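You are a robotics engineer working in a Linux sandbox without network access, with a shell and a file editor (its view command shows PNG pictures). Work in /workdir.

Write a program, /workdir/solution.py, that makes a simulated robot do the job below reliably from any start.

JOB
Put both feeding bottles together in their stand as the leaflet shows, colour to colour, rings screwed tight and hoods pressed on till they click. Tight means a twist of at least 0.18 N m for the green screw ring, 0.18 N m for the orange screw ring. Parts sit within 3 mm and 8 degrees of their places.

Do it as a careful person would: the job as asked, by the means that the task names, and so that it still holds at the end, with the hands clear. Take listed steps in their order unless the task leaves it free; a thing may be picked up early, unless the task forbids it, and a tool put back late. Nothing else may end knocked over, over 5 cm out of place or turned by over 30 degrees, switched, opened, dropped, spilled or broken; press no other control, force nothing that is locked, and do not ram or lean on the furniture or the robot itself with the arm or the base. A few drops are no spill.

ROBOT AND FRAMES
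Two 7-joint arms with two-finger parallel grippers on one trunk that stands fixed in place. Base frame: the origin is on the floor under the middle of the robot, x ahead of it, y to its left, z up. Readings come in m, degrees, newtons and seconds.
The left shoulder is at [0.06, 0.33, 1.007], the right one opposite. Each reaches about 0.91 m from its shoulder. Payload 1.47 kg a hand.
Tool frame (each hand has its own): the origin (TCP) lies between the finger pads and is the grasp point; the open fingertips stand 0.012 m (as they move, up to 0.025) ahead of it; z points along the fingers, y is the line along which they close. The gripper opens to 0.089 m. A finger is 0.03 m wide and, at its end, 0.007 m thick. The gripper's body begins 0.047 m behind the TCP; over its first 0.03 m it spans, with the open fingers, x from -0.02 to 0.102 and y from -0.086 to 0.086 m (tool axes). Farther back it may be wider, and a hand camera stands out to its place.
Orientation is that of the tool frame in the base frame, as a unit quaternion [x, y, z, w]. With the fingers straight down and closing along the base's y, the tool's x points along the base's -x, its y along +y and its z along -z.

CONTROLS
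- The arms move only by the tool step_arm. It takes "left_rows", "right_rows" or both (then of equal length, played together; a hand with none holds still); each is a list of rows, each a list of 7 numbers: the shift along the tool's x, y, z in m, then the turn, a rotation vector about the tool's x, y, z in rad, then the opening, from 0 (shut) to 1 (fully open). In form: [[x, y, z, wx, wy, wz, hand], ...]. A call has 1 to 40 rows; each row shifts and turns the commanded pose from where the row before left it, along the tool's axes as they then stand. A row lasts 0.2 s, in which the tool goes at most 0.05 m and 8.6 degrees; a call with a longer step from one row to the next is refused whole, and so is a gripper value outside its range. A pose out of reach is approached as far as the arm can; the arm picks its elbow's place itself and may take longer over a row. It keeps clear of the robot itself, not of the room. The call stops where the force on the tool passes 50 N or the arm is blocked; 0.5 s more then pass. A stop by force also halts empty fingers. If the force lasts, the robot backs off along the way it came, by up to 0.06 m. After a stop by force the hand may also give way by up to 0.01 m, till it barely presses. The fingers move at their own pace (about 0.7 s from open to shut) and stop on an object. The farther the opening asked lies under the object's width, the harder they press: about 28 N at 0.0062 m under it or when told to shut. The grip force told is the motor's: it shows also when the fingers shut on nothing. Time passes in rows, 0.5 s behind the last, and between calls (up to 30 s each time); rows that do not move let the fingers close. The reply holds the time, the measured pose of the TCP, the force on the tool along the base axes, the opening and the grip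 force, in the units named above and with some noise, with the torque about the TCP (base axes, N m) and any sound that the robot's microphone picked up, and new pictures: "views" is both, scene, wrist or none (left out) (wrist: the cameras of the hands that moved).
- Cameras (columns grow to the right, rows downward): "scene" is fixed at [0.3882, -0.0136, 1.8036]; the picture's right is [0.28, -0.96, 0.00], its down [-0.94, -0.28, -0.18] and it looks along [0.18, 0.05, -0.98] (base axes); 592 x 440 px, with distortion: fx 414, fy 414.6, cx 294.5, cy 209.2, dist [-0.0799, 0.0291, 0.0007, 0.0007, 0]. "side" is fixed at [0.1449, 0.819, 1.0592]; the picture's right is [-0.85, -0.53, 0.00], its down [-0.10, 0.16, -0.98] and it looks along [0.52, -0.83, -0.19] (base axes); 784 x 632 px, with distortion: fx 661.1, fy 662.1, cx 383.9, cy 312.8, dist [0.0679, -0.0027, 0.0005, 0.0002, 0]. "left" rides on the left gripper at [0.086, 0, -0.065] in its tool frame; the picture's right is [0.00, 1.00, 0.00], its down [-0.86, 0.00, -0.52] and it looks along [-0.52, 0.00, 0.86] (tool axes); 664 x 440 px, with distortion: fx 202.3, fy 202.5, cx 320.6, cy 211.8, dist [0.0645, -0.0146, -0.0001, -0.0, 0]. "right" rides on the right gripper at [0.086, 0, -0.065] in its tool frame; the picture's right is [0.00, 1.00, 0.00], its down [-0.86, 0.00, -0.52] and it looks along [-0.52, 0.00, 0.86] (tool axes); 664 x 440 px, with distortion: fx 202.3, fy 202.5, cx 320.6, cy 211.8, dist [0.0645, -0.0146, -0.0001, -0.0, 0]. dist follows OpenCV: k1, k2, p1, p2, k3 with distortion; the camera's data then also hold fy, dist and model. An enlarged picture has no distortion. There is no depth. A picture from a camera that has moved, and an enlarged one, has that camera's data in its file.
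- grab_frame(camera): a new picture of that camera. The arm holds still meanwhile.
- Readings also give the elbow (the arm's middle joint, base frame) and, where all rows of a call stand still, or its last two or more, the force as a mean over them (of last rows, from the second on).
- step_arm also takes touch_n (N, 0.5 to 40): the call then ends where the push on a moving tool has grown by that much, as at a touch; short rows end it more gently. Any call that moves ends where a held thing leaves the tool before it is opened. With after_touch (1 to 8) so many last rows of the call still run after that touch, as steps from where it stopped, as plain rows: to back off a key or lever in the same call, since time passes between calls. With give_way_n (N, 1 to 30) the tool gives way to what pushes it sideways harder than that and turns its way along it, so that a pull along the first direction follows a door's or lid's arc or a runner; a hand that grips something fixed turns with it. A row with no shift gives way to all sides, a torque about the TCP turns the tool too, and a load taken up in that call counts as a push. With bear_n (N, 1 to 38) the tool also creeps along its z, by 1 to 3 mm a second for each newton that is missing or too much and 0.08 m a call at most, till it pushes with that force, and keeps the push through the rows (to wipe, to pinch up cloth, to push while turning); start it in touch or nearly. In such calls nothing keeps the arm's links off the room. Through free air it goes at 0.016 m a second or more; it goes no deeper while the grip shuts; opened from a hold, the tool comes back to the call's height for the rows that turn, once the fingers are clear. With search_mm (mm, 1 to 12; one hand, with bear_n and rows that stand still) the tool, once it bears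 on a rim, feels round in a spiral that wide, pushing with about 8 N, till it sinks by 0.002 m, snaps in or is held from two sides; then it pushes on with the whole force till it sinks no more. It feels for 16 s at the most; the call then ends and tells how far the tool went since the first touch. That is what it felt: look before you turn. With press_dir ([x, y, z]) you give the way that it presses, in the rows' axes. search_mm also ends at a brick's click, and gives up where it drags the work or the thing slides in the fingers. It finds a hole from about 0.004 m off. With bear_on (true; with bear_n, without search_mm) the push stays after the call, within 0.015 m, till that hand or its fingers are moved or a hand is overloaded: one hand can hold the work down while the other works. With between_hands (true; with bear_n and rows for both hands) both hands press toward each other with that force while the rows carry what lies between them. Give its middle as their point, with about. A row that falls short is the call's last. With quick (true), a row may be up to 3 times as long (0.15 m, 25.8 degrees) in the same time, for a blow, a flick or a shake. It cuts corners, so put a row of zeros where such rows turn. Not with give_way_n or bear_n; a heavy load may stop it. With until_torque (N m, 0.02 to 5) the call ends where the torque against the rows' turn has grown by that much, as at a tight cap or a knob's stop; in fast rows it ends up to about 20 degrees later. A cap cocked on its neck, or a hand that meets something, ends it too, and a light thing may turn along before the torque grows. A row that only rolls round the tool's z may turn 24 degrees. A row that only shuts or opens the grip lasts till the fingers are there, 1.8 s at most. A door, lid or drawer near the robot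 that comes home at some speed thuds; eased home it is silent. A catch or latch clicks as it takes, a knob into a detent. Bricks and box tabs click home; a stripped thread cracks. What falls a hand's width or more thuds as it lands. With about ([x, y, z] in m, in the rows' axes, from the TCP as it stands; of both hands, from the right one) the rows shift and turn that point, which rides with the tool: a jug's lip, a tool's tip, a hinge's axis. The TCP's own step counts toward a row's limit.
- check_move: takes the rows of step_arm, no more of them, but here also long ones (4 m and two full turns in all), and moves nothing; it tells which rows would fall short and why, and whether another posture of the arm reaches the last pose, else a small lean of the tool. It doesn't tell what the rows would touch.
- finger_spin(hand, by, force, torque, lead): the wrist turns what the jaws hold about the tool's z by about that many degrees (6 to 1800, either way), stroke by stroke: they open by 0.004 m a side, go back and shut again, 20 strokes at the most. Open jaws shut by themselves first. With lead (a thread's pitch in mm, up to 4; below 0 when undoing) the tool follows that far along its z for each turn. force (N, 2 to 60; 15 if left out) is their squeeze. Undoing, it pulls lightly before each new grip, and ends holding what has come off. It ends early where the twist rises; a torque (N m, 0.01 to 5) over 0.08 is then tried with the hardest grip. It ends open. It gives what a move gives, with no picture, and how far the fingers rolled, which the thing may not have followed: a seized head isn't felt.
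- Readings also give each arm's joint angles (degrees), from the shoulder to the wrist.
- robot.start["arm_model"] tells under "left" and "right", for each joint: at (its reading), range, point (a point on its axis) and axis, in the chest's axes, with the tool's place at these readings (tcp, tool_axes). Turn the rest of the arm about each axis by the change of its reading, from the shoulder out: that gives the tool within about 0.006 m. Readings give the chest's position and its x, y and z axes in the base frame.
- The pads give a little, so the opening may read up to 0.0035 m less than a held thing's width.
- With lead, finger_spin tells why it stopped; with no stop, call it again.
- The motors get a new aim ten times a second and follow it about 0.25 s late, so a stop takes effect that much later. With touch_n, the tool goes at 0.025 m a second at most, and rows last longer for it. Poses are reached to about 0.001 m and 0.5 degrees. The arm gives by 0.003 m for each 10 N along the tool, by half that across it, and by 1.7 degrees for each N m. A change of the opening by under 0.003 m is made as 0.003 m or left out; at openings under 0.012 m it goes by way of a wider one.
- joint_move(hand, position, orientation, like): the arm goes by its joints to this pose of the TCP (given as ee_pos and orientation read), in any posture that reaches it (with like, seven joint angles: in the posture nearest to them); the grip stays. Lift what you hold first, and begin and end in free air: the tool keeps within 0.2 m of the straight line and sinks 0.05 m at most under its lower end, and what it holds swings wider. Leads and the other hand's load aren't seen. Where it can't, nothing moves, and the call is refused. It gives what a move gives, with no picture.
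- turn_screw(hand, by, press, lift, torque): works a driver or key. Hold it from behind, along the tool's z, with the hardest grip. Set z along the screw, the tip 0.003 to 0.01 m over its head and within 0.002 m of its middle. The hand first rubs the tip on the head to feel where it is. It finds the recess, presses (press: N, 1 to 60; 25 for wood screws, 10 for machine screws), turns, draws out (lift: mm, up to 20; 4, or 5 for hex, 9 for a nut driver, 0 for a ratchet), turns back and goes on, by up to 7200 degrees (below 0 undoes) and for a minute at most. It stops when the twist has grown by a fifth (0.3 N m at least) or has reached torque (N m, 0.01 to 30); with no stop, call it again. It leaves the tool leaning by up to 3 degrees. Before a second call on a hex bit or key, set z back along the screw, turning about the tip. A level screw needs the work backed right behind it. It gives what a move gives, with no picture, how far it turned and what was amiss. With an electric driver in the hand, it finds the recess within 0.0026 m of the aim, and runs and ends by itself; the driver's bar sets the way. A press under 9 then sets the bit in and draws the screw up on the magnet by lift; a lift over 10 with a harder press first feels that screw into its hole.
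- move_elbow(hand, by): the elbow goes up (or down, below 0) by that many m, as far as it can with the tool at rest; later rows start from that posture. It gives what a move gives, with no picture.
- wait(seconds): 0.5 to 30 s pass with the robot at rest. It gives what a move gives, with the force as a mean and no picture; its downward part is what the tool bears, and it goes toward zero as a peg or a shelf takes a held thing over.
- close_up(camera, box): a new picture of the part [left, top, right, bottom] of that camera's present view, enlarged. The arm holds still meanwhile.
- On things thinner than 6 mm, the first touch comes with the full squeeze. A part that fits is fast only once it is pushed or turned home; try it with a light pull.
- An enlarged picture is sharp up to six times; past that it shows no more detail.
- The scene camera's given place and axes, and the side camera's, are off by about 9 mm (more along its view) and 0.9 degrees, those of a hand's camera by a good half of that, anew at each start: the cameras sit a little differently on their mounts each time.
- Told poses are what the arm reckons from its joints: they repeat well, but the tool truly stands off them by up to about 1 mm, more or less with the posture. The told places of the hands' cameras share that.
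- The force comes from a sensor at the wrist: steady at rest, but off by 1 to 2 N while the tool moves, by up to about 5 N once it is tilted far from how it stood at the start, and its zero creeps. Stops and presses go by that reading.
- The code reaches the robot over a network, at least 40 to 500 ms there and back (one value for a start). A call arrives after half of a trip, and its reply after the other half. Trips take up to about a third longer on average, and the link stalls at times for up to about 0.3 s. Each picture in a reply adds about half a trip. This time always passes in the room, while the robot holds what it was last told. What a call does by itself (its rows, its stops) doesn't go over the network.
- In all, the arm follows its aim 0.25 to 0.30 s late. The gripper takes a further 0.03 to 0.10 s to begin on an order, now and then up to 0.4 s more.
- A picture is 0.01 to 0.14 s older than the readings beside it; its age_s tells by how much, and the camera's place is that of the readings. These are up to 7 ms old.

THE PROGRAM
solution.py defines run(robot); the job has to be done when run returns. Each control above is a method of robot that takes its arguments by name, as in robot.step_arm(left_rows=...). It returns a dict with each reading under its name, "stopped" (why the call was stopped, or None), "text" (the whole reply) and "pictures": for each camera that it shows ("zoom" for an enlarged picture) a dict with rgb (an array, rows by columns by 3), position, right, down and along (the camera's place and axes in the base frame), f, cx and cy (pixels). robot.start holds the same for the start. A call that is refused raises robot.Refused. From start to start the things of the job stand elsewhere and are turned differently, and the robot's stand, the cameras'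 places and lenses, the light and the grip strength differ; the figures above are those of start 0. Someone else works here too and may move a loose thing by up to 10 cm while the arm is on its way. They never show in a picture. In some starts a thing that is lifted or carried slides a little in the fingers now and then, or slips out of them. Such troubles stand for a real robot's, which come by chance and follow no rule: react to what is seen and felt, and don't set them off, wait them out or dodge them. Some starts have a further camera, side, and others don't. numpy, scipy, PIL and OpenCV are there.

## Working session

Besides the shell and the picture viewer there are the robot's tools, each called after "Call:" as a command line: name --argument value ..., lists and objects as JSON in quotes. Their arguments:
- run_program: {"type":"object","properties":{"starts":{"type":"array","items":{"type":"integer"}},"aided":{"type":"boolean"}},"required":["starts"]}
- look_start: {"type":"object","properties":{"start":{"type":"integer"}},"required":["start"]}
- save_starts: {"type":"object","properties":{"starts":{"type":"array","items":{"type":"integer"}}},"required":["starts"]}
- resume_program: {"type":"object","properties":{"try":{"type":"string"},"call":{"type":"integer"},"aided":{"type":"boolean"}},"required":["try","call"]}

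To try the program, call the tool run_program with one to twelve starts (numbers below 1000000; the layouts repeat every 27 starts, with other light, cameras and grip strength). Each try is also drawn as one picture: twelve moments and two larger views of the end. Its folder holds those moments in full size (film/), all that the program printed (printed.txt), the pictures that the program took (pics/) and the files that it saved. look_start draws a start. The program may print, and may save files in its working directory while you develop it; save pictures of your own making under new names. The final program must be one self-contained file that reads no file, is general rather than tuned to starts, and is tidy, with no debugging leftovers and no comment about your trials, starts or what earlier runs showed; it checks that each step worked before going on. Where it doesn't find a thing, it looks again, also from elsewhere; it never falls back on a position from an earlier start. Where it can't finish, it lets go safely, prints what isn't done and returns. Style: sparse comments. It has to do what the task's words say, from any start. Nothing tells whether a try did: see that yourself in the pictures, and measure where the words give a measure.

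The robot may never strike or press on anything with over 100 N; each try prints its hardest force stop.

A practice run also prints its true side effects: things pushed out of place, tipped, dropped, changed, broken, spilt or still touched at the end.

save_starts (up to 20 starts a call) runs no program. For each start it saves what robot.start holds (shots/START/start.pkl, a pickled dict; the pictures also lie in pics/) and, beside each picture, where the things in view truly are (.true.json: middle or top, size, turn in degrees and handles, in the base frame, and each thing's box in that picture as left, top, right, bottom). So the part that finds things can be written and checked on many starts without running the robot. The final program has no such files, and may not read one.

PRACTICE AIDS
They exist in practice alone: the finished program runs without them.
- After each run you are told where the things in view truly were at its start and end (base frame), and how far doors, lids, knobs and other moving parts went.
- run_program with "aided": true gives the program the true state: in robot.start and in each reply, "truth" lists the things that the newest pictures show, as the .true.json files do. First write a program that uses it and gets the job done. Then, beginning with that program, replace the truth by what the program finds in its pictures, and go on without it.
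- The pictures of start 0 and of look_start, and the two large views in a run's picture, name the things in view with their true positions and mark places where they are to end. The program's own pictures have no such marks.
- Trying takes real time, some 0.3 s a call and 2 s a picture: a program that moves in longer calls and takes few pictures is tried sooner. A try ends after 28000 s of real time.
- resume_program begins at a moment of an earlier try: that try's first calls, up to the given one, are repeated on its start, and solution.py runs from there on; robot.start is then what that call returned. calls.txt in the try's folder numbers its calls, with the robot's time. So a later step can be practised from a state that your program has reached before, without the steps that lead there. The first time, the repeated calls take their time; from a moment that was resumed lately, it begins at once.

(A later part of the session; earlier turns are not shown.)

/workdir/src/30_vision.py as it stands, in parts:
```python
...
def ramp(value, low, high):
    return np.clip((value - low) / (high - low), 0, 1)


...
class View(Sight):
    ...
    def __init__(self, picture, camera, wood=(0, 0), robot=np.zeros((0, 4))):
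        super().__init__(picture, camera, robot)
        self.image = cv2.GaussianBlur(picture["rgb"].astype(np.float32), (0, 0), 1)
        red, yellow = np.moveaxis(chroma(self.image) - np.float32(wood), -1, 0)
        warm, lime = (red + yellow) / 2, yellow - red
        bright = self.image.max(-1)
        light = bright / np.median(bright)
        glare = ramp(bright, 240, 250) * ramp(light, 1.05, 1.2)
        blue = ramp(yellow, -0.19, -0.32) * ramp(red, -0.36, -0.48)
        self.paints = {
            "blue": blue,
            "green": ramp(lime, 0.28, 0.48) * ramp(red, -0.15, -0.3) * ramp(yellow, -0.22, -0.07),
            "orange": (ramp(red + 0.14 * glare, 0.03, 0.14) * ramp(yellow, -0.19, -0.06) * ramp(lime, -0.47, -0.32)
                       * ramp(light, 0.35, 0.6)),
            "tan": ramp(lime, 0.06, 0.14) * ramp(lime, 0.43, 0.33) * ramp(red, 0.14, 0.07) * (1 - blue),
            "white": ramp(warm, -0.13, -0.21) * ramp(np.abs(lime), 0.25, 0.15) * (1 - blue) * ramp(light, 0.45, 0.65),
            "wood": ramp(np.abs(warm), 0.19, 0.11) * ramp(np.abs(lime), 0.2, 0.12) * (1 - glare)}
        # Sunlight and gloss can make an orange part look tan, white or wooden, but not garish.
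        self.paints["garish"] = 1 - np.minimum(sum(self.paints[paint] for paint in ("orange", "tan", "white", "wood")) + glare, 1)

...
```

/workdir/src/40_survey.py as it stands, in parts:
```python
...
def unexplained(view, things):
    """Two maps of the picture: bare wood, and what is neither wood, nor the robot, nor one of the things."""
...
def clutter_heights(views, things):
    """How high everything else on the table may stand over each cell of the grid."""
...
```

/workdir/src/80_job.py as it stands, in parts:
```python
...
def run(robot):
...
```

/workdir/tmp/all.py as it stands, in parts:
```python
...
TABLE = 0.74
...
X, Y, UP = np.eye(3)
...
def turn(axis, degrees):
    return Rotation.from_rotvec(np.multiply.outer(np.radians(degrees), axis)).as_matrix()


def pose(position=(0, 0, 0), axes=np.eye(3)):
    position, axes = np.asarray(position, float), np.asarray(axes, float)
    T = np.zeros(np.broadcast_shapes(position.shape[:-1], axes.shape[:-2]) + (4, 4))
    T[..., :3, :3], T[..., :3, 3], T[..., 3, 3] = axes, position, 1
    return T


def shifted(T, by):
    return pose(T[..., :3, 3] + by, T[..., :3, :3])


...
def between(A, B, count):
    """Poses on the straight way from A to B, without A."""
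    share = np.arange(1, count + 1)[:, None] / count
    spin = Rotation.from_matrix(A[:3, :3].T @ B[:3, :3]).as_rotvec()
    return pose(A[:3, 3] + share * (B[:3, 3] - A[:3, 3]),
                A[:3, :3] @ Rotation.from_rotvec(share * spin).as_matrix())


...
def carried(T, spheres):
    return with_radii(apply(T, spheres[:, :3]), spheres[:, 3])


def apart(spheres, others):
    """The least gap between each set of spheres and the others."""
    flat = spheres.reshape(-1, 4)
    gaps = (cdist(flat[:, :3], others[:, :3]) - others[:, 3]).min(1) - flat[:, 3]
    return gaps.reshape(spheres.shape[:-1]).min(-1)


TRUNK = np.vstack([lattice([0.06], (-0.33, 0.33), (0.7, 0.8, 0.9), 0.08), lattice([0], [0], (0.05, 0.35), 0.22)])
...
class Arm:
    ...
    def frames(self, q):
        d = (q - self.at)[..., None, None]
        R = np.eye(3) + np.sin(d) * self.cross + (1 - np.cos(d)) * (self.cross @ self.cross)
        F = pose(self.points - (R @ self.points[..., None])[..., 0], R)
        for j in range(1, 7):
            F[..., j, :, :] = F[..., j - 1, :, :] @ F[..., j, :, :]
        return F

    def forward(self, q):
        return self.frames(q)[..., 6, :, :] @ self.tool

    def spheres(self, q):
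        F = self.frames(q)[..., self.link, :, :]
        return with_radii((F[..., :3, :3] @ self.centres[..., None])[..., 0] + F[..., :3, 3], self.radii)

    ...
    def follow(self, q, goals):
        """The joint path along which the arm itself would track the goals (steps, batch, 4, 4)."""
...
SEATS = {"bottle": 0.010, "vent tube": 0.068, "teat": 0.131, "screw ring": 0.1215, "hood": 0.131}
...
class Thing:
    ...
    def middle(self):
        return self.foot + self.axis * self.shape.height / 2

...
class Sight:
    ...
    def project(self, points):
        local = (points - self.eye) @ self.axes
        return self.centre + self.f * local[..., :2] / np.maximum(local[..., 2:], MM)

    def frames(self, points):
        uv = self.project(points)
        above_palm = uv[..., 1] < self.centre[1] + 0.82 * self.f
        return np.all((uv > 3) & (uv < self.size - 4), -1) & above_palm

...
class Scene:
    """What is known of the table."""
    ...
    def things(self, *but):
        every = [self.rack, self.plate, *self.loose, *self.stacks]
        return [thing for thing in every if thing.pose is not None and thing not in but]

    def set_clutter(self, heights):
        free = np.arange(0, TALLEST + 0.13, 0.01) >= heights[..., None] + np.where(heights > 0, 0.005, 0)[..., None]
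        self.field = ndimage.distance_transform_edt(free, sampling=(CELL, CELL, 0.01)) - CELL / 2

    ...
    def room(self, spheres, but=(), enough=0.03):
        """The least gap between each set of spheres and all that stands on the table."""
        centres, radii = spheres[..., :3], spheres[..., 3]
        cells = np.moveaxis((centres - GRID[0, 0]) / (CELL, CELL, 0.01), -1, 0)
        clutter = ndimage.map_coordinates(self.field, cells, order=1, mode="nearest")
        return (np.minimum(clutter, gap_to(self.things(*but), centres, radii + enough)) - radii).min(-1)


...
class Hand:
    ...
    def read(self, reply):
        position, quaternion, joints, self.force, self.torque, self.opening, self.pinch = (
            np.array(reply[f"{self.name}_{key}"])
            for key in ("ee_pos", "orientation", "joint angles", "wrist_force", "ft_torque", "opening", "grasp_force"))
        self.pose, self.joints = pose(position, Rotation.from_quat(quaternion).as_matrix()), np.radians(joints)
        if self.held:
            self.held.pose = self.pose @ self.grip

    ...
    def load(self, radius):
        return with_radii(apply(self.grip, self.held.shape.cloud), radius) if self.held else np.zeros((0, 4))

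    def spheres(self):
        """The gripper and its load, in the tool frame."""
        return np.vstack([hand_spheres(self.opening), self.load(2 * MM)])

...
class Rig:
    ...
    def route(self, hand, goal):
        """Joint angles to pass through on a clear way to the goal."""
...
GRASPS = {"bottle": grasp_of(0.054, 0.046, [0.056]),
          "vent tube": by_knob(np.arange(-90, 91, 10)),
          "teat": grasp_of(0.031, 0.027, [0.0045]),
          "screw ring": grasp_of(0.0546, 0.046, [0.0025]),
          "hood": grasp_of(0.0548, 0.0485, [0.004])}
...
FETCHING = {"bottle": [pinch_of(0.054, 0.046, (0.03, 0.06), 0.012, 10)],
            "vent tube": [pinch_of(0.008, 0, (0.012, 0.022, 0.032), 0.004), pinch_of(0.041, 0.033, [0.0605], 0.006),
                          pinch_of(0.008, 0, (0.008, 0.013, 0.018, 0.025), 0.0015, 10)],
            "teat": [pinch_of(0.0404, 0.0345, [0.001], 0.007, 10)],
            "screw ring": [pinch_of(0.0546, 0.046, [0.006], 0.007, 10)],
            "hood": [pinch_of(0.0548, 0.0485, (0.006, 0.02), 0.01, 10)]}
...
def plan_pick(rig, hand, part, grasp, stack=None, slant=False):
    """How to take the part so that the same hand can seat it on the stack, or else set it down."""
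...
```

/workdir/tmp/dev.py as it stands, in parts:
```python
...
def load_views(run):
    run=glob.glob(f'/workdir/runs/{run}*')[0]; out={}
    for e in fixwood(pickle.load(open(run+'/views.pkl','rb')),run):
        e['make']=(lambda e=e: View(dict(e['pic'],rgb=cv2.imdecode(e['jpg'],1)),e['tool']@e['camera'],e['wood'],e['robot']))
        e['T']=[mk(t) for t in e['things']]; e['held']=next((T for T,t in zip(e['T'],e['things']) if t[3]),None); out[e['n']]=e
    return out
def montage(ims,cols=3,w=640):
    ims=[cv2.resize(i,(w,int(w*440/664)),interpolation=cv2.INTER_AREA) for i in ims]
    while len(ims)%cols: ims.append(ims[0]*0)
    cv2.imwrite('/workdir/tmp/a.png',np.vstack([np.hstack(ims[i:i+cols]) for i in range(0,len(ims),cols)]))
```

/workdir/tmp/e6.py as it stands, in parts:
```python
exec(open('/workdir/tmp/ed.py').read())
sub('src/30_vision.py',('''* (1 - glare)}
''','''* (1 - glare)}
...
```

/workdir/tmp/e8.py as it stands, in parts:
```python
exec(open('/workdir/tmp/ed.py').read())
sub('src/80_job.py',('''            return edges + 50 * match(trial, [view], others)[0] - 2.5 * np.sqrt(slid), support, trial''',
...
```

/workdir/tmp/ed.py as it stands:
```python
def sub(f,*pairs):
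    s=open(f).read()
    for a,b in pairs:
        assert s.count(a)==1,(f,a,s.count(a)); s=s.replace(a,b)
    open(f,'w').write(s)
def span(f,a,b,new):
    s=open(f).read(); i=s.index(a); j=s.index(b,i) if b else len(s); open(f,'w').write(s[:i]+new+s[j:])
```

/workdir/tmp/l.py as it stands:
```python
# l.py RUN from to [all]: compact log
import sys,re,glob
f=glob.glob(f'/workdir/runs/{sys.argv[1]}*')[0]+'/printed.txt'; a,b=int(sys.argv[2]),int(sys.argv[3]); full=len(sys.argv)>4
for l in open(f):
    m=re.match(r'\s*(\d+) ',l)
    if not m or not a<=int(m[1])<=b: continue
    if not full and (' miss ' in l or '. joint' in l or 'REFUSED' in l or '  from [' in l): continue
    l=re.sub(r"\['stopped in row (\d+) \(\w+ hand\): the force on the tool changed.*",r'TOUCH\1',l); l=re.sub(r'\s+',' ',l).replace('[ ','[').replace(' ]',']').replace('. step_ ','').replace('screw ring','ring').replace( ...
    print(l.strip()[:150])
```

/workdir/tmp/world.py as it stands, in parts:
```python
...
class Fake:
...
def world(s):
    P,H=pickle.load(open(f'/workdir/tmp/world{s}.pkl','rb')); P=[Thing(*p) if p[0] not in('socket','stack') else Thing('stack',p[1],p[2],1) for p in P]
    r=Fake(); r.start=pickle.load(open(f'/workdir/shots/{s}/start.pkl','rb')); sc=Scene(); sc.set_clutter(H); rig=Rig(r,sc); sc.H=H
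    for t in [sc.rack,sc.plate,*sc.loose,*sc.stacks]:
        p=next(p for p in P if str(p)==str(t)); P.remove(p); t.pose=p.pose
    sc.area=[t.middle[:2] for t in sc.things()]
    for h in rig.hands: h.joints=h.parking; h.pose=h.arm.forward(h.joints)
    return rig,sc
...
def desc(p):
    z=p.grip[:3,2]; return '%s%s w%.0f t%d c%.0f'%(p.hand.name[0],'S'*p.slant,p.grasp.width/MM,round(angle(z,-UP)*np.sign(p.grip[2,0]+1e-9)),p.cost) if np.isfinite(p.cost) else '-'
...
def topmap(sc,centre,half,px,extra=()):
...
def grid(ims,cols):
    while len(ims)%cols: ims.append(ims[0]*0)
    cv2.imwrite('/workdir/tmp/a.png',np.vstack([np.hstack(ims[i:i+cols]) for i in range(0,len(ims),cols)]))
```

Call:
run_program --starts '[122,123,125,128]' --aided true

```text
start 122: the program ran to its end; ended at 884 s after 578 calls; force stops 0; side effects: fb orange vent on the floor; picture: runs/028_start122/film.png
truly, at the start (base frame, m): bottle stand middle [0.68, 0.03, 0.757], turned -117.0 degrees; green feeding bottle middle [0.543, 0.042, 0.799], turned 146.0 degrees; vent tube middle [0.551, 0.228, 0.754], turned 155.0 degrees; teat middle [0.713, -0.172, 0.761], turned 12.0 degrees; orange feeding bottle middle [0.547, -0.199, 0.799], turned 10.0 degrees; vent tube middle [0.684, 0.326, 0.754], turned 94.0 degrees; teat middle [0.737, -0.252, 0.761], turned 56.0 degrees; green screw ring middle [0.449, 0.035, 0.75], turned 148.0 degrees; green hood middle [0.525, -0.318, 0.765], turned -129.0 degrees; orange screw ring middle [0.536, -0.043, 0.75], turned 164.0 degrees; orange hood middle [0.502, 0.124, 0.765], turned -91.0 degrees; drip rack middle [0.633, 0.246, 0.774], turned -97.0 degrees; cone sieve middle [0.515, -0.47, 0.774], turned -90.0 degrees
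truly, at the end (base frame, m): bottle stand middle [0.68, 0.03, 0.757], turned -117.0 degrees; green feeding bottle middle [0.701, 0.071, 0.809], turned -138.0 degrees; vent tube middle [0.7, 0.072, 0.845], turned 41.0 degrees; teat middle [0.713, -0.172, 0.761], turned 12.0 degrees; orange feeding bottle middle [0.658, -0.01, 0.809], turned 25.0 degrees; vent tube middle [0.661, 0.647, 0.014], turned -159.0 degrees; teat middle [0.737, -0.252, 0.761], turned 56.0 degrees; green screw ring middle [0.446, 0.031, 0.75], turned 148.0 degrees; green hood middle [0.525, -0.318, 0.765], turned -129.0 degrees; orange screw ring middle [0.516, -0.119, 0.75], turned 169.0 degrees; orange hood middle [0.5, 0.142, 0.765], turned -102.0 degrees; cone sieve middle [0.515, -0.47, 0.774], turned -90.0 degrees; pulp cup middle [0.515, -0.58, 0.769], turned -90.0 degrees; press bowl middle [0.679, -0.45, 0.773], turned -12.0 degrees; berry press crank middle [0.524, -0.702, 0.762], turned -84.0 degrees
                                                                                                                                                                                                                                                                                                                                                                                                                                                                                                                                                                                                                                                                                                                                                                                                                                                                                                                                                                                                                                                                                                                                                                                                                                                                                                                                                                                                                                                   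                                                                                                                                                                                                                                                                                                                                                                                                                                                                                                                                                                       
END calls 578 real 966 cpu 218 ['80:the green bottle has slipped out', '225:the blue vent tube has slipped out', '294:no vent tube for the orange stack is to be seen', '336:no vent tube for the orange stack is to be seen', '376:no vent tube for the orange stack is to be seen', '416:no vent tube for the orange stack is to be seen', '456:no vent tube for the orange stack is to be seen', '496:no vent tube for the orange stack is to be seen', '536:no vent tube for the orange stack is to be seen', '576:no vent tube for the orange stack is to be seen']

start 123: the program ran to its end; ended at 2328 s after 1195 calls; force stops 0; side effects: fb green hood on the floor; picture: runs/028_start123/film.png
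truly, at the start (base frame, m): bottle stand middle [0.59, 0.014, 0.757], turned -55.0 degrees; green feeding bottle middle [0.528, -0.235, 0.799], turned 151.0 degrees; vent tube middle [0.637, 0.212, 0.755], turned 61.0 degrees; teat middle [0.456, -0.121, 0.761], turned -138.0 degrees; orange feeding bottle middle [0.646, -0.249, 0.799], turned -1.0 degrees; vent tube middle [0.55, -0.141, 0.754], turned 71.0 degrees; teat middle [0.468, 0.228, 0.761], turned -108.0 degrees; green screw ring middle [0.455, 0.154, 0.75], turned -170.0 degrees; green hood middle [0.366, -0.104, 0.765], turned 133.0 degrees; orange screw ring middle [0.376, -0.366, 0.75], turned 86.0 degrees; orange hood middle [0.432, 0.024, 0.765], turned 89.0 degrees; drip rack middle [0.598, 0.218, 0.774], turned -89.0 degrees; press bowl middle [0.579, -0.45, 0.773], turned -12.0 degrees; cone sieve middle [0.415, -0.47, 0.774], turned -90.0 degrees; leaflet middle [0.797, -0.012, 0.873], turned -89.0 degrees; pulp cup middle [0.415, -0.58, 0.769], turned -90.0 degrees
truly, at the end (base frame, m): bottle stand middle [0.591, 0.014, 0.757], turned -56.0 degrees; green feeding bottle middle [0.564, 0.052, 0.809], turned -151.0 degrees; vent tube middle [0.616, -0.024, 0.845], turned -47.0 degrees; teat middle [0.564, 0.051, 0.892], turned -125.0 degrees; orange feeding bottle middle [0.617, -0.024, 0.809], turned -20.0 degrees; vent tube middle [0.564, 0.052, 0.845], turned 98.0 degrees; teat middle [0.616, -0.024, 0.892], turned 72.0 degrees; green screw ring middle [0.564, 0.052, 0.866], turned -77.0 degrees; green hood middle [0.237, 0.206, 0.025], turned 131.0 degrees; orange screw ring middle [0.617, -0.024, 0.866], turned -25.0 degrees; orange hood middle [0.432, 0.024, 0.765], turned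 89.0 degrees; cone sieve middle [0.415, -0.47, 0.774], turned -90.0 degrees; pulp cup middle [0.415, -0.58, 0.769], turned -90.0 degrees; press bowl middle [0.579, -0.45, 0.773], turned -12.0 degrees; berry press crank middle [0.424, -0.702, 0.762], turned -84.0 degrees; berry press foot middle [0.57, -0.695, 0.854], turned -90.0 degrees
                                                                                                                                                                                                                                                                                                                                                                                                                                                                                                                                                                                                                                                                                                                                                                                                                                                                                                                                                                                                                                                                                                                                                                                                                                                                                                                                                                                                                                                                                                                                               
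END calls 1195 real 3070 cpu 636 ['84:the green bottle has slipped out', '204:the blue vent tube has slipped out', '331:the tan teat has slipped out', '428:the tan teat is not where it was', '494:the tan teat has moved', '507:the fingers did not close on the tan teat', '513:the tan teat is not where it was', '604:the green screw ring has slipped out', '650:the green screw ring is not where it was', '716:no hand can bring the green screw ring to the stand', '747:the green screw ring is not where it was', '844:no hand can take the orange screw ring', '845:no hand can take the orange screw ring', '845:no hand can take the orange screw ring', '845:no hand can take the orange screw ring', '1115:the green hood has slipped out', '1153:no hand can take the green hood', '1153:no hand can take the green hood', '1153:no hand can take the green hood', '1193:no hand can take the green hood', '1193:no hand can take the green hood', '1193:no hand can take the green hood', '1193:no hand can take the green hood']

start 125: the program ran to its end; ended at 370 s after 206 calls; force stops 0; side effects: fb orange vent on the floor; picture: runs/028_start125/film.png
truly, at the start (base frame, m): bottle stand middle [0.619, -0.07, 0.757], turned -88.0 degrees; green feeding bottle middle [0.558, -0.37, 0.799], turned 11.0 degrees; vent tube middle [0.575, 0.117, 0.754], turned -12.0 degrees; teat middle [0.51, -0.024, 0.761], turned 18.0 degrees; orange feeding bottle middle [0.515, -0.274, 0.799], turned 53.0 degrees; vent tube middle [0.418, -0.01, 0.754], turned -114.0 degrees; teat middle [0.452, -0.135, 0.761], turned -143.0 degrees; green screw ring middle [0.434, 0.144, 0.75], turned 7.0 degrees; green hood middle [0.448, -0.376, 0.765], turned -2.0 degrees; orange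 screw ring middle [0.526, -0.174, 0.75], turned -177.0 degrees; orange hood middle [0.541, 0.213, 0.765], turned -168.0 degrees; press bowl middle [0.629, -0.5, 0.773], turned -12.0 degrees; cone sieve middle [0.465, -0.52, 0.774], turned -90.0 degrees; drip rack middle [0.65, 0.18, 0.774], turned -90.0 degrees; leaflet middle [0.806, -0.021, 0.873], turned -91.0 degrees; pulp cup middle [0.465, -0.63, 0.769], turned -90.0 degrees
truly, at the end (base frame, m): bottle stand middle [0.619, -0.069, 0.757], turned -88.0 degrees; green feeding bottle middle [0.618, -0.022, 0.809], turned 51.0 degrees; vent tube middle [0.575, 0.117, 0.754], turned -12.0 degrees; teat middle [0.51, -0.024, 0.761], turned 18.0 degrees; orange feeding bottle middle [0.62, -0.114, 0.809], turned 83.0 degrees; vent tube middle [0.296, 0.17, 0.014], turned -77.0 degrees; teat middle [0.452, -0.135, 0.761], turned -143.0 degrees; green screw ring middle [0.434, 0.144, 0.75], turned 7.0 degrees; green hood middle [0.448, -0.376, 0.765], turned -2.0 degrees; orange screw ring middle [0.526, -0.174, 0.75], turned -177.0 degrees; orange hood middle [0.541, 0.213, 0.765], turned -168.0 degrees; cone sieve middle [0.465, -0.52, 0.774], turned -90.0 degrees; pulp cup middle [0.465, -0.63, 0.769], turned -90.0 degrees; drip rack middle [0.65, 0.18, 0.774], turned -90.0 degrees; press bowl middle [0.629, -0.5, 0.773], turned -12.0 degrees
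                                                                                                                                                                                                                                                                                                                                                                                                                                                                                                                                                                                                                                                                                                                                                                                                                                                                                                                                                                                                                                                                                                                                                                                                                                                                                                                                                                                                                                                                                                                                                                                                                                                                                                                                                                                                                                                                                                                                                                                                                                                                                                                                                                                                            
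END calls 206 real 520 cpu 150 ['79:the green bottle has slipped out', '197:the left hand has no clear way', '198:the left hand has no clear way', '199:the left hand has no clear way', '200:the left hand has no clear way', '201:the left hand has no clear way', '202:the left hand has no clear way', '203:the left hand has no clear way', '204:the left hand has no clear way']

start 128: the program ran to its end; ended at 1906 s after 1064 calls; force stops 0; side effects: none; picture: runs/028_start128/film.png
truly, at the start (base frame, m): bottle stand middle [0.754, -0.111, 0.757], turned -111.0 degrees; green feeding bottle middle [0.541, -0.153, 0.799], turned -53.0 degrees; vent tube middle [0.621, 0.193, 0.754], turned 177.0 degrees; teat middle [0.676, 0.195, 0.761], turned -180.0 degrees; orange feeding bottle middle [0.667, -0.372, 0.799], turned 21.0 degrees; vent tube middle [0.595, 0.053, 0.754], turned 132.0 degrees; teat middle [0.638, -0.142, 0.761], turned 132.0 degrees; green screw ring middle [0.532, 0.129, 0.75], turned -85.0 degrees; green hood middle [0.551, -0.43, 0.765], turned 3.0 degrees; orange screw ring middle [0.591, -0.266, 0.75], turned -125.0 degrees; orange hood middle [0.629, -0.057, 0.765], turned -65.0 degrees; cone sieve middle [0.565, -0.57, 0.774], turned -90.0 degrees; press bowl middle [0.729, -0.55, 0.773], turned -12.0 degrees
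truly, at the end (base frame, m): bottle stand middle [0.755, -0.109, 0.757], turned -111.0 degrees; green feeding bottle middle [0.772, -0.065, 0.809], turned 175.0 degrees; vent tube middle [0.738, -0.151, 0.845], turned 77.0 degrees; teat middle [0.738, -0.151, 0.892], turned -113.0 degrees; orange feeding bottle middle [0.739, -0.151, 0.809], turned 38.0 degrees; vent tube middle [0.771, -0.065, 0.845], turned 15.0 degrees; teat middle [0.772, -0.065, 0.892], turned 72.0 degrees; green screw ring middle [0.772, -0.065, 0.866], turned -122.0 degrees; green hood middle [0.772, -0.065, 0.895], turned 23.0 degrees; orange screw ring middle [0.739, -0.151, 0.866], turned 64.0 degrees; orange hood middle [0.739, -0.151, 0.895], turned -138.0 degrees; cone sieve middle [0.565, -0.57, 0.774], turned -90.0 degrees; pulp cup middle [0.565, -0.68, 0.769], turned -90.0 degrees
                                                                                                                                                                                                                                                                                                                                                                                                                                                                                                                                                                                                                                                                                                                                                                                                                                                                                                                                                                                                                                                                                                                                                                                                                                                                                                                                                                                                                                                                                                                                                                             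                                                                                                                                                                                                                                                                                                                                                                                                                                                                                                                                                                                                                                                                                                                                  
END calls 1064 real 2908 cpu 480 ['81:the green bottle has slipped out', '206:the blue vent tube has slipped out', '330:the tan teat has slipped out', '458:the green screw ring has slipped out', '851:the green hood has slipped out', '912:the green stack is not where it was']
```

```bash
cd /workdir; python3 tmp/l.py 028_start125 183 200 | cut -c1-170; grep -n "> \(pick\|put_down\|relocate\|make_room\|survey\)\|TROUBLE\|###\|orange screw ring \[" runs/028_start123/printed.txt | awk -F: '$2+0>=590' | cut -d: -f2- | cut -c1-130 | head -60
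```

```text
185 fit vent sup 0.93 n 188 mv [-0.1 0.1 0.5] 0.4 err [-0.3 -1.3 2.1] tilt 74.3/74
186 l 17 [369.7 10.4 821.1] F [1.6 3.2 0.8] Tz -0.43 op 30.7 0.1
187 fit vent sup 0.89 n 177 mv [-0.2 0.9 -1.1] 0.3 err [-0.5 -0.3 1.] tilt 74.0/74
188 l 1 [369.7 11.7 819.9] F [1.5 2.9 0.7] Tz -0.38 op 30.7 0.1
189 l 17 [369.3 11.7 771.7] F [2.1 3.1 1.1] Tz -0.43 op 30.7 0.0
190 l 2 [369.2 11.8 771.9] F [2.2 3.2 1.3] Tz -0.44 op 20.8 27.0
191 l 2 [369.2 11.7 771.9] F [2.1 3.1 1.1] Tz -0.43 op 20.8 26.9
192 l 10 [369. 11.5 817.4] F [1.9 2.8 0.7] Tz -0.40 op 20.8 26.3
193 l 4 [369.3 11.6 871.9] F [1.8 3.1 0.9] Tz -0.42 op 20.8 27.2
194 fit vent sup 0.88 n 153 mv [-0.3 -0.4 -0.9] 0.4 err [-0.2 0.2 1.3] tilt 74.2/74
194 fit vent sup 0.89 n 153 mv [-0.3 -0.4 -1.1] 0.5 err [-0.2 0.2 1.] tilt 74.2/74
194 ### DROP vent
195 l 7 [369. 10.9 871.9] F [3.3 4. 0.5] Tz -0.75 op 20.8 26.5
196 l 2 [369.2 11.1 871.7] F [2.8 4. 0.8] Tz -0.69 op 88.7 0.0 ['heard: thud']
197 l 2 [369.2 11.1 871.7] F [2.8 3.9 1.1] Tz -0.68 op 9.6 0.0
197 > seat left green stack
197 !! TROUBLE the left hand has no clear way
197 > recover
198 l 13 [369.7 10.3 974.3] F [2.9 4.2 0.5] Tz -0.74 op 9.6 0.0 ["left hand out of reach, approached as far as the arm can: row 11 (row 11: the arm wo
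198 > survey
198 !! TROUBLE the left hand has no clear way
198 > recover
199 l 3 [369.7 10.4 973.9] F [2.9 4.1 0.6] Tz -0.73 op 9.6 0.1 ["left hand out of reach, approached as far as the arm can: row 1 (row 1: the arm would
199 > survey
199 !! TROUBLE the left hand has no clear way
199 > recover
200 l 3 [369.7 10.4 973.9] F [2.7 4. 0.8] Tz -0.70 op 9.6 0.1 ["left hand out of reach, approached as far as the arm can: row 1 (row 1: the arm would 
200 > survey
200 !! TROUBLE the left hand has no clear way
200 > recover
596  ### DROP green screw ring
604   !! TROUBLE the green screw ring has slipped out
604 > survey
642  orange screw ring [ 375. -366.  751.] err [-1.  -0.4  0.5] tilt 0.0/0
642  > relocate green screw ring green stack right tilt 150 cost 82 w55 q[49, 19, 0, 109, -39, 45, -89]
642   > pick right tilt 150 cost 82 w55 q[49, 19, 0, 109, -39, 45, -89] green screw ring
650    !! TROUBLE the green screw ring is not where it was
651 > survey
691  orange screw ring [ 375. -366.  751.] err [-1.2 -0.4  0.5] tilt 0.0/0
691  > relocate green screw ring green stack left tilt 150 cost 82 w55 q[30, 1, 1, 139, -33, 14, -134]
691   > pick left tilt 150 cost 82 w55 q[30, 1, 1, 139, -33, 14, -134] green screw ring
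707   > put_down left green stack
716  !! TROUBLE no hand can bring the green screw ring to the stand
717  > relocate green screw ring green stack left tilt 150 cost 81 w55 q[32, -8, 0, 143, -44, 39, -85]
717   > pick left tilt 150 cost 81 w55 q[32, -8, 0, 143, -44, 39, -85] green screw ring
730   > put_down left green stack
740  > pick left tilt 75 cost 16 w55 q[19, 8, 0, 116, 2, 77, 50] green screw ring
747   !! TROUBLE the green screw ring is not where it was
748 > survey
786  orange screw ring [ 375. -366.  751.] err [-0.9 -0.3  0.5] tilt 0.0/0
786  > relocate green screw ring green stack left tilt 150 cost 81 w55 q[26, -9, 0, 143, -43, 44, -79]
786   > pick left tilt 150 cost 81 w55 q[26, -9, 0, 143, -43, 44, -79] green screw ring
801   > put_down left green stack
814  > pick left tilt 90 cost 19 w55 q[18, -8, 0, 136, 0, 52, 63] green screw ring
844  > make_room orange screw ring orange stack
844   !! TROUBLE no hand can take the orange screw ring
845  > make_room orange screw ring orange stack
845   !! TROUBLE no hand can take the orange screw ring
845  > make_room orange screw ring orange stack
845   !! TROUBLE no hand can take the orange screw ring
845  > make_room orange screw ring orange stack
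845   !! TROUBLE no hand can take the orange screw ring
845 > survey
884  orange screw ring [ 375. -367.  751.] err [-1.1 -0.6  0.5] tilt 0.0/0
884  > pick left tilt 30 cost 13 w55 q[58, 46, 8, 72, 13, 36, -37] orange screw ring
1092  > pick left tilt 0 cost 0 w55 q[55, 16, 0, 109, 0, 55, -5] green hood
1108  ### DROP green hood
1115   !! TROUBLE the green hood has slipped out
1115 > survey
1153  > make_room green hood green stack
1153   !! TROUBLE no hand can take the green hood
1153  > make_room green hood green stack
1153   !! TROUBLE no hand can take the green hood
1153  > make_room green hood green stack
1153   !! TROUBLE no hand can take the green hood
1153 > survey
1193  > make_room green hood green stack
1193   !! TROUBLE no hand can take the green hood
1193  > make_room green hood green stack
1193   !! TROUBLE no hand can take the green hood
1193  > make_room green hood green stack
1193   !! TROUBLE no hand can take the green hood
1193  > make_room green hood green stack
1193   !! TROUBLE no hand can take the green hood
```

```bash
cd /workdir && grep -n "^198\|^197" runs/028_start125/calls.txt | cut -c1-400; grep "^198" runs/028_start125/printed.txt | cut -c100-300; grep "> pick" runs/028_start125/printed.txt | tail -1; cat > tmp/t57.py <<'EOF'
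# rebuild the scene of a run at call n from the last survey before it
exec(open('/workdir/tmp/world.py').read())
def scene_at(run,n):
    E=load_views(run); L=[e for e in E.values() if e['n']<=n]
    W=[e for e in L if e['pic']['f']<330 and e['tool'][2,3]>1.04 and np.any(e['wood'])][-12:]
    now=next(e for e in E.values() if e['n']>n); after=next(e for e in E.values() if e['n']>W[-1]['n'])
    r=Fake(); r.start=pickle.load(open(f'/workdir/shots/{int(run.split("start")[1])%27}/start.pkl','rb')); sc=Scene(); rig=Rig(r,sc)
    H=clutter_heights([e['make']() for e in W],after['T']); sc.set_clutter(H); sc.H=H
    T=now['T']; sc.rack=next(t for t in T if t.kind=='rack'); sc.plate=next(t for t in T if t.kind=='plate'); sc.stacks=[t for t in T if t.kind=='stack']; sc.loose=[t for t in T if t.kind in SEATS]
    sc.area=[t.middle[:2] for t in sc.things()]
    for h in rig.hands: h.joints=h.parking; h.pose=h.arm.forward(h.joints)
    return rig,sc
if __name__=='__main__':
    ims=[]
    for n in (843,884):
        rig,sc=scene_at('028_start123',n); p=next(t for t in sc.loose if str(t)=='orange screw ring')
        print(n,[desc(plan_pick(rig,h,p,GRASPS[p.kind],sc.stacks[1])) for h in rig.hands],[desc(plan_pick(rig,h,p,g)) for h in rig.hands for g in (GRASPS[p.kind],*FETCHING[p.kind])])
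        ims.append(topmap(sc,(.6,-.1),(.35,.6),900))
    grid(ims,2)
EOF
python3 tmp/t57.py
```

```text
197:197 354.0 s step_arm
198:198 358.5 s step_arm
, approached as far as the arm can: row 11 (row 11: the arm would meet the robot's body;"]




178  > pick left tilt -20 cost 19 w21 q[70, 6, 2, 158, 58, -45, -16] blue vent tube
843 ['-', '-'] ['-', '-', '-', '-']
884 ['l w55 t30 c12', 'r w55 t30 c14'] ['l w55 t30 c7', '-', 'r w55 t30 c10', '-']
```

View /workdir/tmp/a.png

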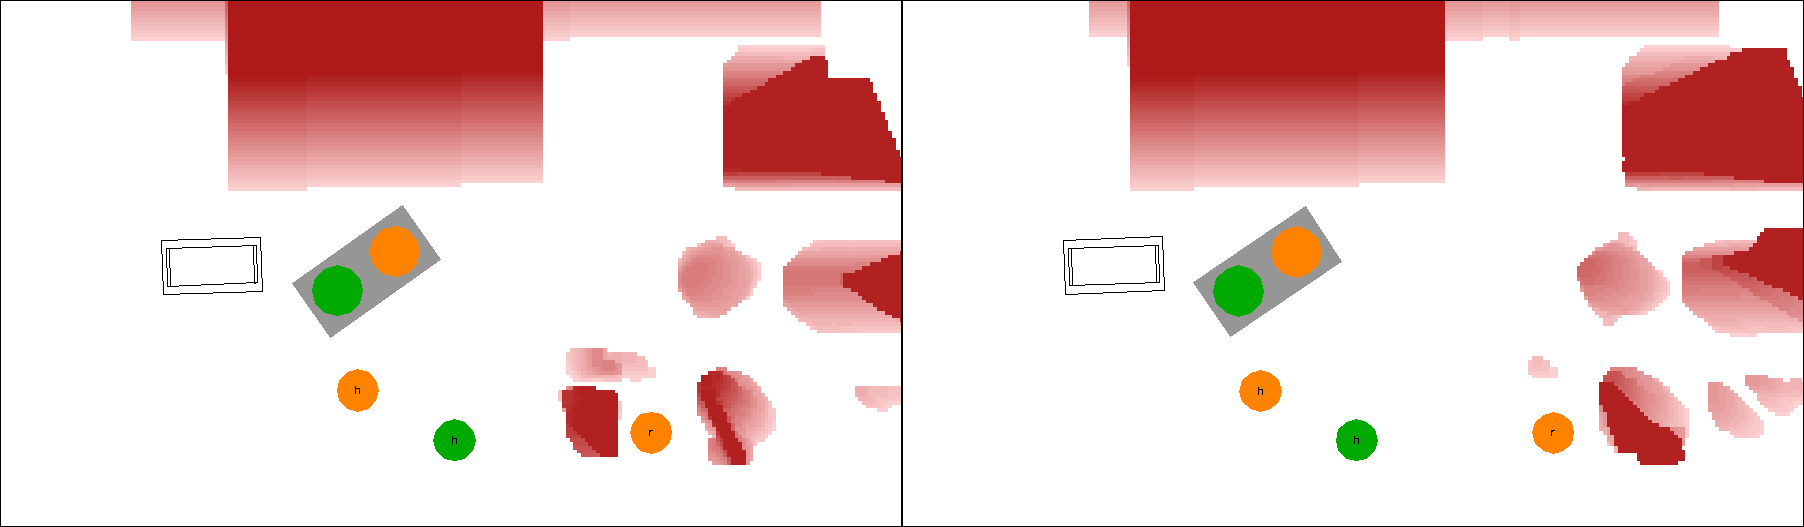

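```bash
cd /workdir && cat > tmp/t58.py <<'EOF'
exec(open('/workdir/tmp/t57.py').read().split("if __name__")[0])
E=load_views(sys.argv[1]); n=int(sys.argv[2]); P=np.array([float(sys.argv[3]),float(sys.argv[4]),TABLE])
W=[e for e in E.values() if e['n']<=n and e['pic']['f']<330 and e['tool'][2,3]>1.04 and np.any(e['wood'])][-12:]; after=next(e for e in E.values() if e['n']>W[-1]['n'])
ims=[];ms=[]
for e in W:
    v=e['make']()
    if v.frames(P[None])[0] and len(ims)<4:
        im=v.image[...,::-1].astype('u1').copy(); m=unexplained(v,after['T']); m=np.dstack([m[...,0]*90,m[...,0]*90,m[...,1]*255]).astype('u1')
        for x in (im,m): cv2.circle(x,v.project(P).astype(int).tolist(),12,(255,255,0),2)
        ims.append(im); ms.append(m)
montage(ims+ms,len(ims),480)
EOF
python3 tmp/t58.py 028_start123 843 .39 -.29
```

```text
(no output)
```

View /workdir/tmp/a.png

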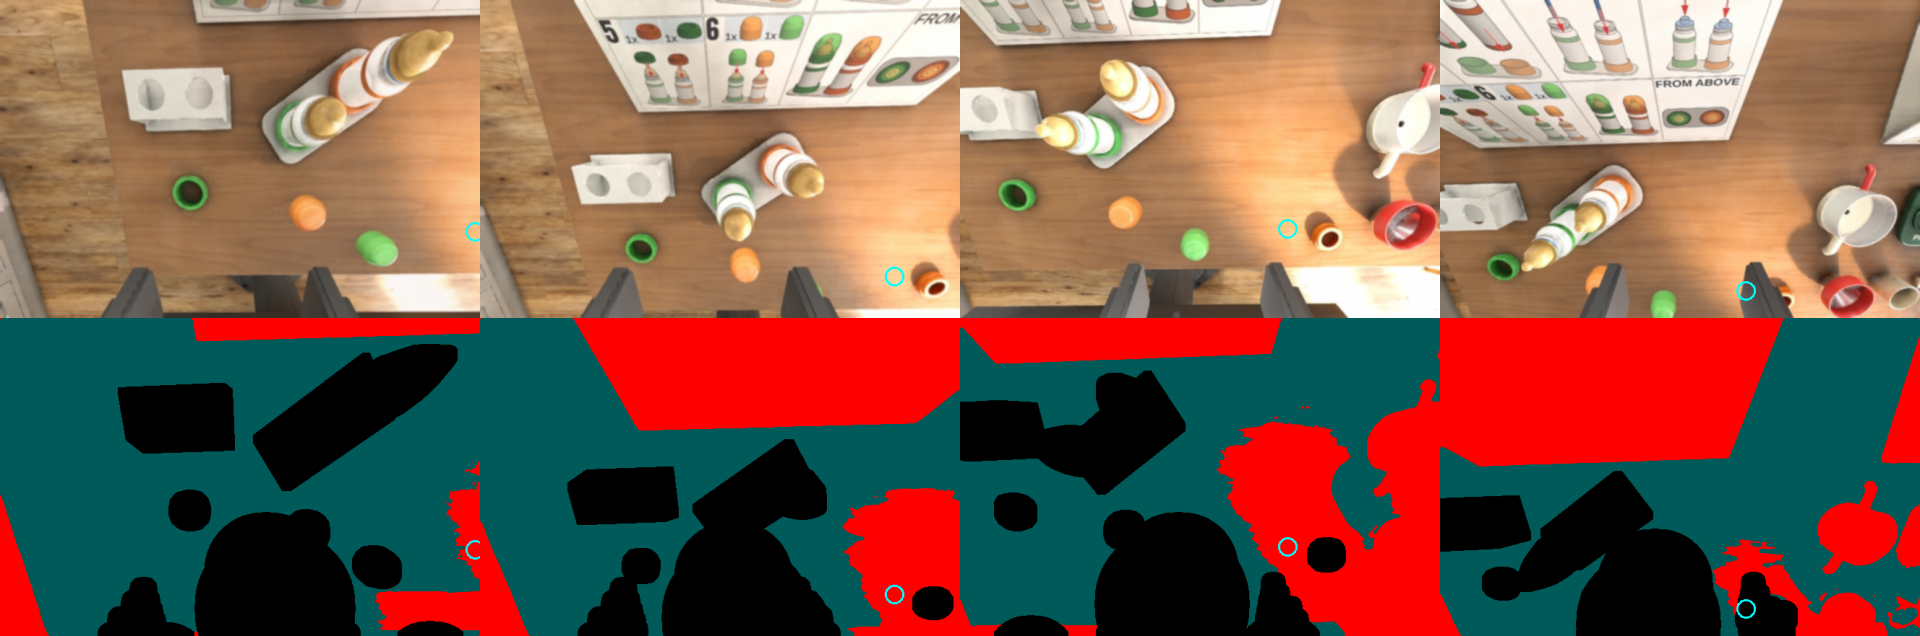

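```bash
cd /workdir && cat > tmp/e9.py <<'EOF'
exec(open('/workdir/tmp/ed.py').read())
sub('src/30_vision.py',('''        self.paints = {
''','''        sunlit = glare * ramp(warm + np.mean(wood), 0.09, 0.14) * ramp(red, 0.2, 0.1) * ramp(yellow, 0.25, 0.15)
        self.paints = {
'''),('''* ramp(np.abs(lime), 0.2, 0.12) * (1 - glare)}''','''* ramp(np.abs(lime), 0.2, 0.12) * (1 - glare) + sunlit}'''))
EOF
cat > tmp/t59.py <<'EOF'
exec(open('/workdir/tmp/t57.py').read().split("if __name__")[0])
ims=[]
for a in sys.argv[2:]:
    run,n=a.split(':'); rig,sc=scene_at(run,int(n)); im=topmap(sc,(.65,-.15),(.35,.6),380); cv2.putText(im,a[-7:],(5,210),0,.5,(0,0,0)); ims.append(im)
pickle.dump(ims,open(sys.argv[1],'wb'))
EOF
R="028_start123:62 028_start123:643 028_start123:843 025_start105:66 025_start111:66 026_start116:66 027_start125:66 025_start107:66 025_start109:66 026_start119:66"
python3 tmp/t59.py tmp/b0.pkl $R; python3 tmp/e9.py;  python3 tmp/t59.py tmp/b1.pkl $R; python3 - <<'EOF'
exec(open('/workdir/tmp/world.py').read())
a,b=[pickle.load(open(f'/workdir/tmp/b{k}.pkl','rb')) for k in (0,1)]
grid(a[:5]+b[:5]+a[5:]+b[5:],5)
EOF
```

```text
(no output)
```

View /workdir/tmp/a.png

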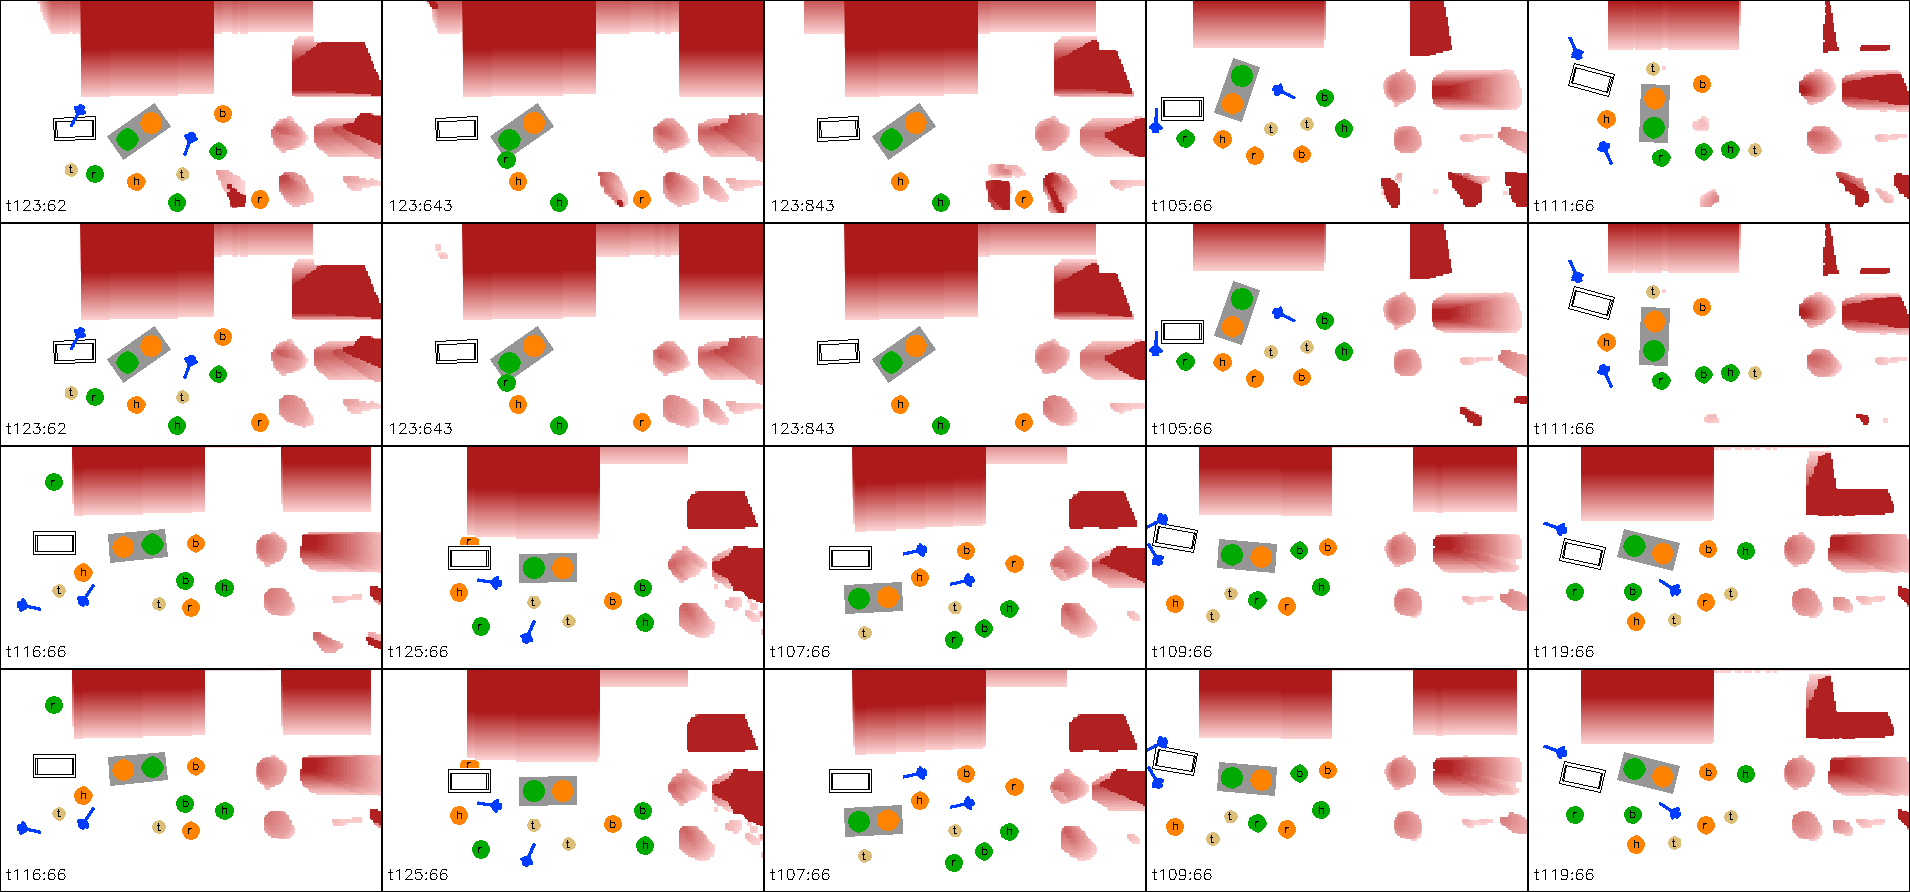

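```bash
cd /workdir && cat > tmp/t60.py <<'EOF'
exec(open('/workdir/tmp/t57.py').read().split("if __name__")[0])
rig,sc=scene_at('028_start125',190); E=load_views('028_start125'); T=E[194]['tool']; h=rig.hands[0]
q=np.radians([[70,6,2,158,58,-45,-16]]); T0=h.arm.forward(q[0])
for k in range(3):
    G=T@pose(axes=turn(Y,(-35,45,35)[k])@turn(X,(20,0,-25)[k]))
    way=np.concatenate([between(T0,T,10),between(T,G,10),between(G,shifted(G,.1*UP),10)])
    P,good=h.arm.follow(q,way[:,None])
    for j in (19,29):
        h.joints=P[j,0]; h.pose=h.arm.forward(h.joints); h.opening=.0096
        tool,links=carried(h.pose,h.spheres()),h.arm.spheres(h.joints)[3:]
        try: r=len(rig.route(h,h.parking))
        except Trouble: r='none'
        print(k,j,np.degrees(h.joints).round(),'room %.3f trunk tool %.3f links %.3f'%(sc.room(np.vstack([tool,links])),apart(tool,TRUNK),apart(links,TRUNK)),r)
EOF
python3 tmp/t60.py
```

```text
0 19 [  57.   27.    8.  105.  142.  -55. -111.] room -0.004 trunk tool 0.283 links 0.184 3
0 29 [  54.   20.   11.   96.  147.  -67. -122.] room 0.030 trunk tool 0.314 links 0.229 3
1 19 [ 88.  63. -19. 144.  56. -95.  31.] room -0.010 trunk tool 0.214 links 0.056 3
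1 29 [ 98.  42. -30. 155.  51. -92.  23.] room 0.030 trunk tool 0.213 links 0.062 3
2 19 [ 58.  54. -14. 154.   1. -95.  13.] room 0.030 trunk tool 0.208 links 0.040 4
2 29 [ 58.  26. -16. 163.  -5. -95.   7.] room 0.030 trunk tool 0.216 links 0.056 3
```

```bash
cd /workdir && cat > solution.py <<'EOF'
def run(robot):
    r = robot.wait(seconds=0.5)
    print({k: r[k] for k in r if 'joint' in k or 'ee_pos' in k})
EOF
```

```text
(no output)
```

Call:
resume_program --try "028_start125" --call 199 --aided true

```text
start 125: the program ran to its end; ended at 361 s after 1 calls; force stops 0; side effects: fb orange vent on the floor; picture: runs/029_start125/film.png
truly, at the start (base frame, m): bottle stand middle [0.619, -0.07, 0.757], turned -88.0 degrees; green feeding bottle middle [0.558, -0.37, 0.799], turned 11.0 degrees; vent tube middle [0.575, 0.117, 0.754], turned -12.0 degrees; teat middle [0.51, -0.024, 0.761], turned 18.0 degrees; orange feeding bottle middle [0.515, -0.274, 0.799], turned 53.0 degrees; vent tube middle [0.418, -0.01, 0.754], turned -114.0 degrees; teat middle [0.452, -0.135, 0.761], turned -143.0 degrees; green screw ring middle [0.434, 0.144, 0.75], turned 7.0 degrees; green hood middle [0.448, -0.376, 0.765], turned -2.0 degrees; orange screw ring middle [0.526, -0.174, 0.75], turned -177.0 degrees; orange hood middle [0.541, 0.213, 0.765], turned -168.0 degrees; press bowl middle [0.629, -0.5, 0.773], turned -12.0 degrees; cone sieve middle [0.465, -0.52, 0.774], turned -90.0 degrees; drip rack middle [0.65, 0.18, 0.774], turned -90.0 degrees; leaflet middle [0.806, -0.021, 0.873], turned -91.0 degrees; pulp cup middle [0.465, -0.63, 0.769], turned -90.0 degrees
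truly, at the end (base frame, m): bottle stand middle [0.619, -0.069, 0.757], turned -88.0 degrees; green feeding bottle middle [0.618, -0.022, 0.809], turned 51.0 degrees; vent tube middle [0.575, 0.117, 0.754], turned -12.0 degrees; teat middle [0.51, -0.024, 0.761], turned 18.0 degrees; orange feeding bottle middle [0.62, -0.114, 0.809], turned 83.0 degrees; vent tube middle [0.296, 0.17, 0.014], turned -77.0 degrees; teat middle [0.452, -0.135, 0.761], turned -143.0 degrees; green screw ring middle [0.434, 0.144, 0.75], turned 7.0 degrees; green hood middle [0.448, -0.376, 0.765], turned -2.0 degrees; orange screw ring middle [0.526, -0.174, 0.75], turned -177.0 degrees; orange hood middle [0.541, 0.213, 0.765], turned -168.0 degrees; cone sieve middle [0.465, -0.52, 0.774], turned -90.0 degrees; pulp cup middle [0.465, -0.63, 0.769], turned -90.0 degrees; drip rack middle [0.65, 0.18, 0.774], turned -90.0 degrees; press bowl middle [0.629, -0.5, 0.773], turned -12.0 degrees
{'left_ee_pos': [0.3697, 0.0106, 0.9739], 'left_joint angles': [118.0, 105.2, -85.5, 164.3, 8.9, -94.6, 104.6], 'right_ee_pos': [0.36, -0.4503, 1.0797], 'right_joint angles': [-19.3, -30.3, -1.9, 126.5, -0.9, 83.6, -20.8]}
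```

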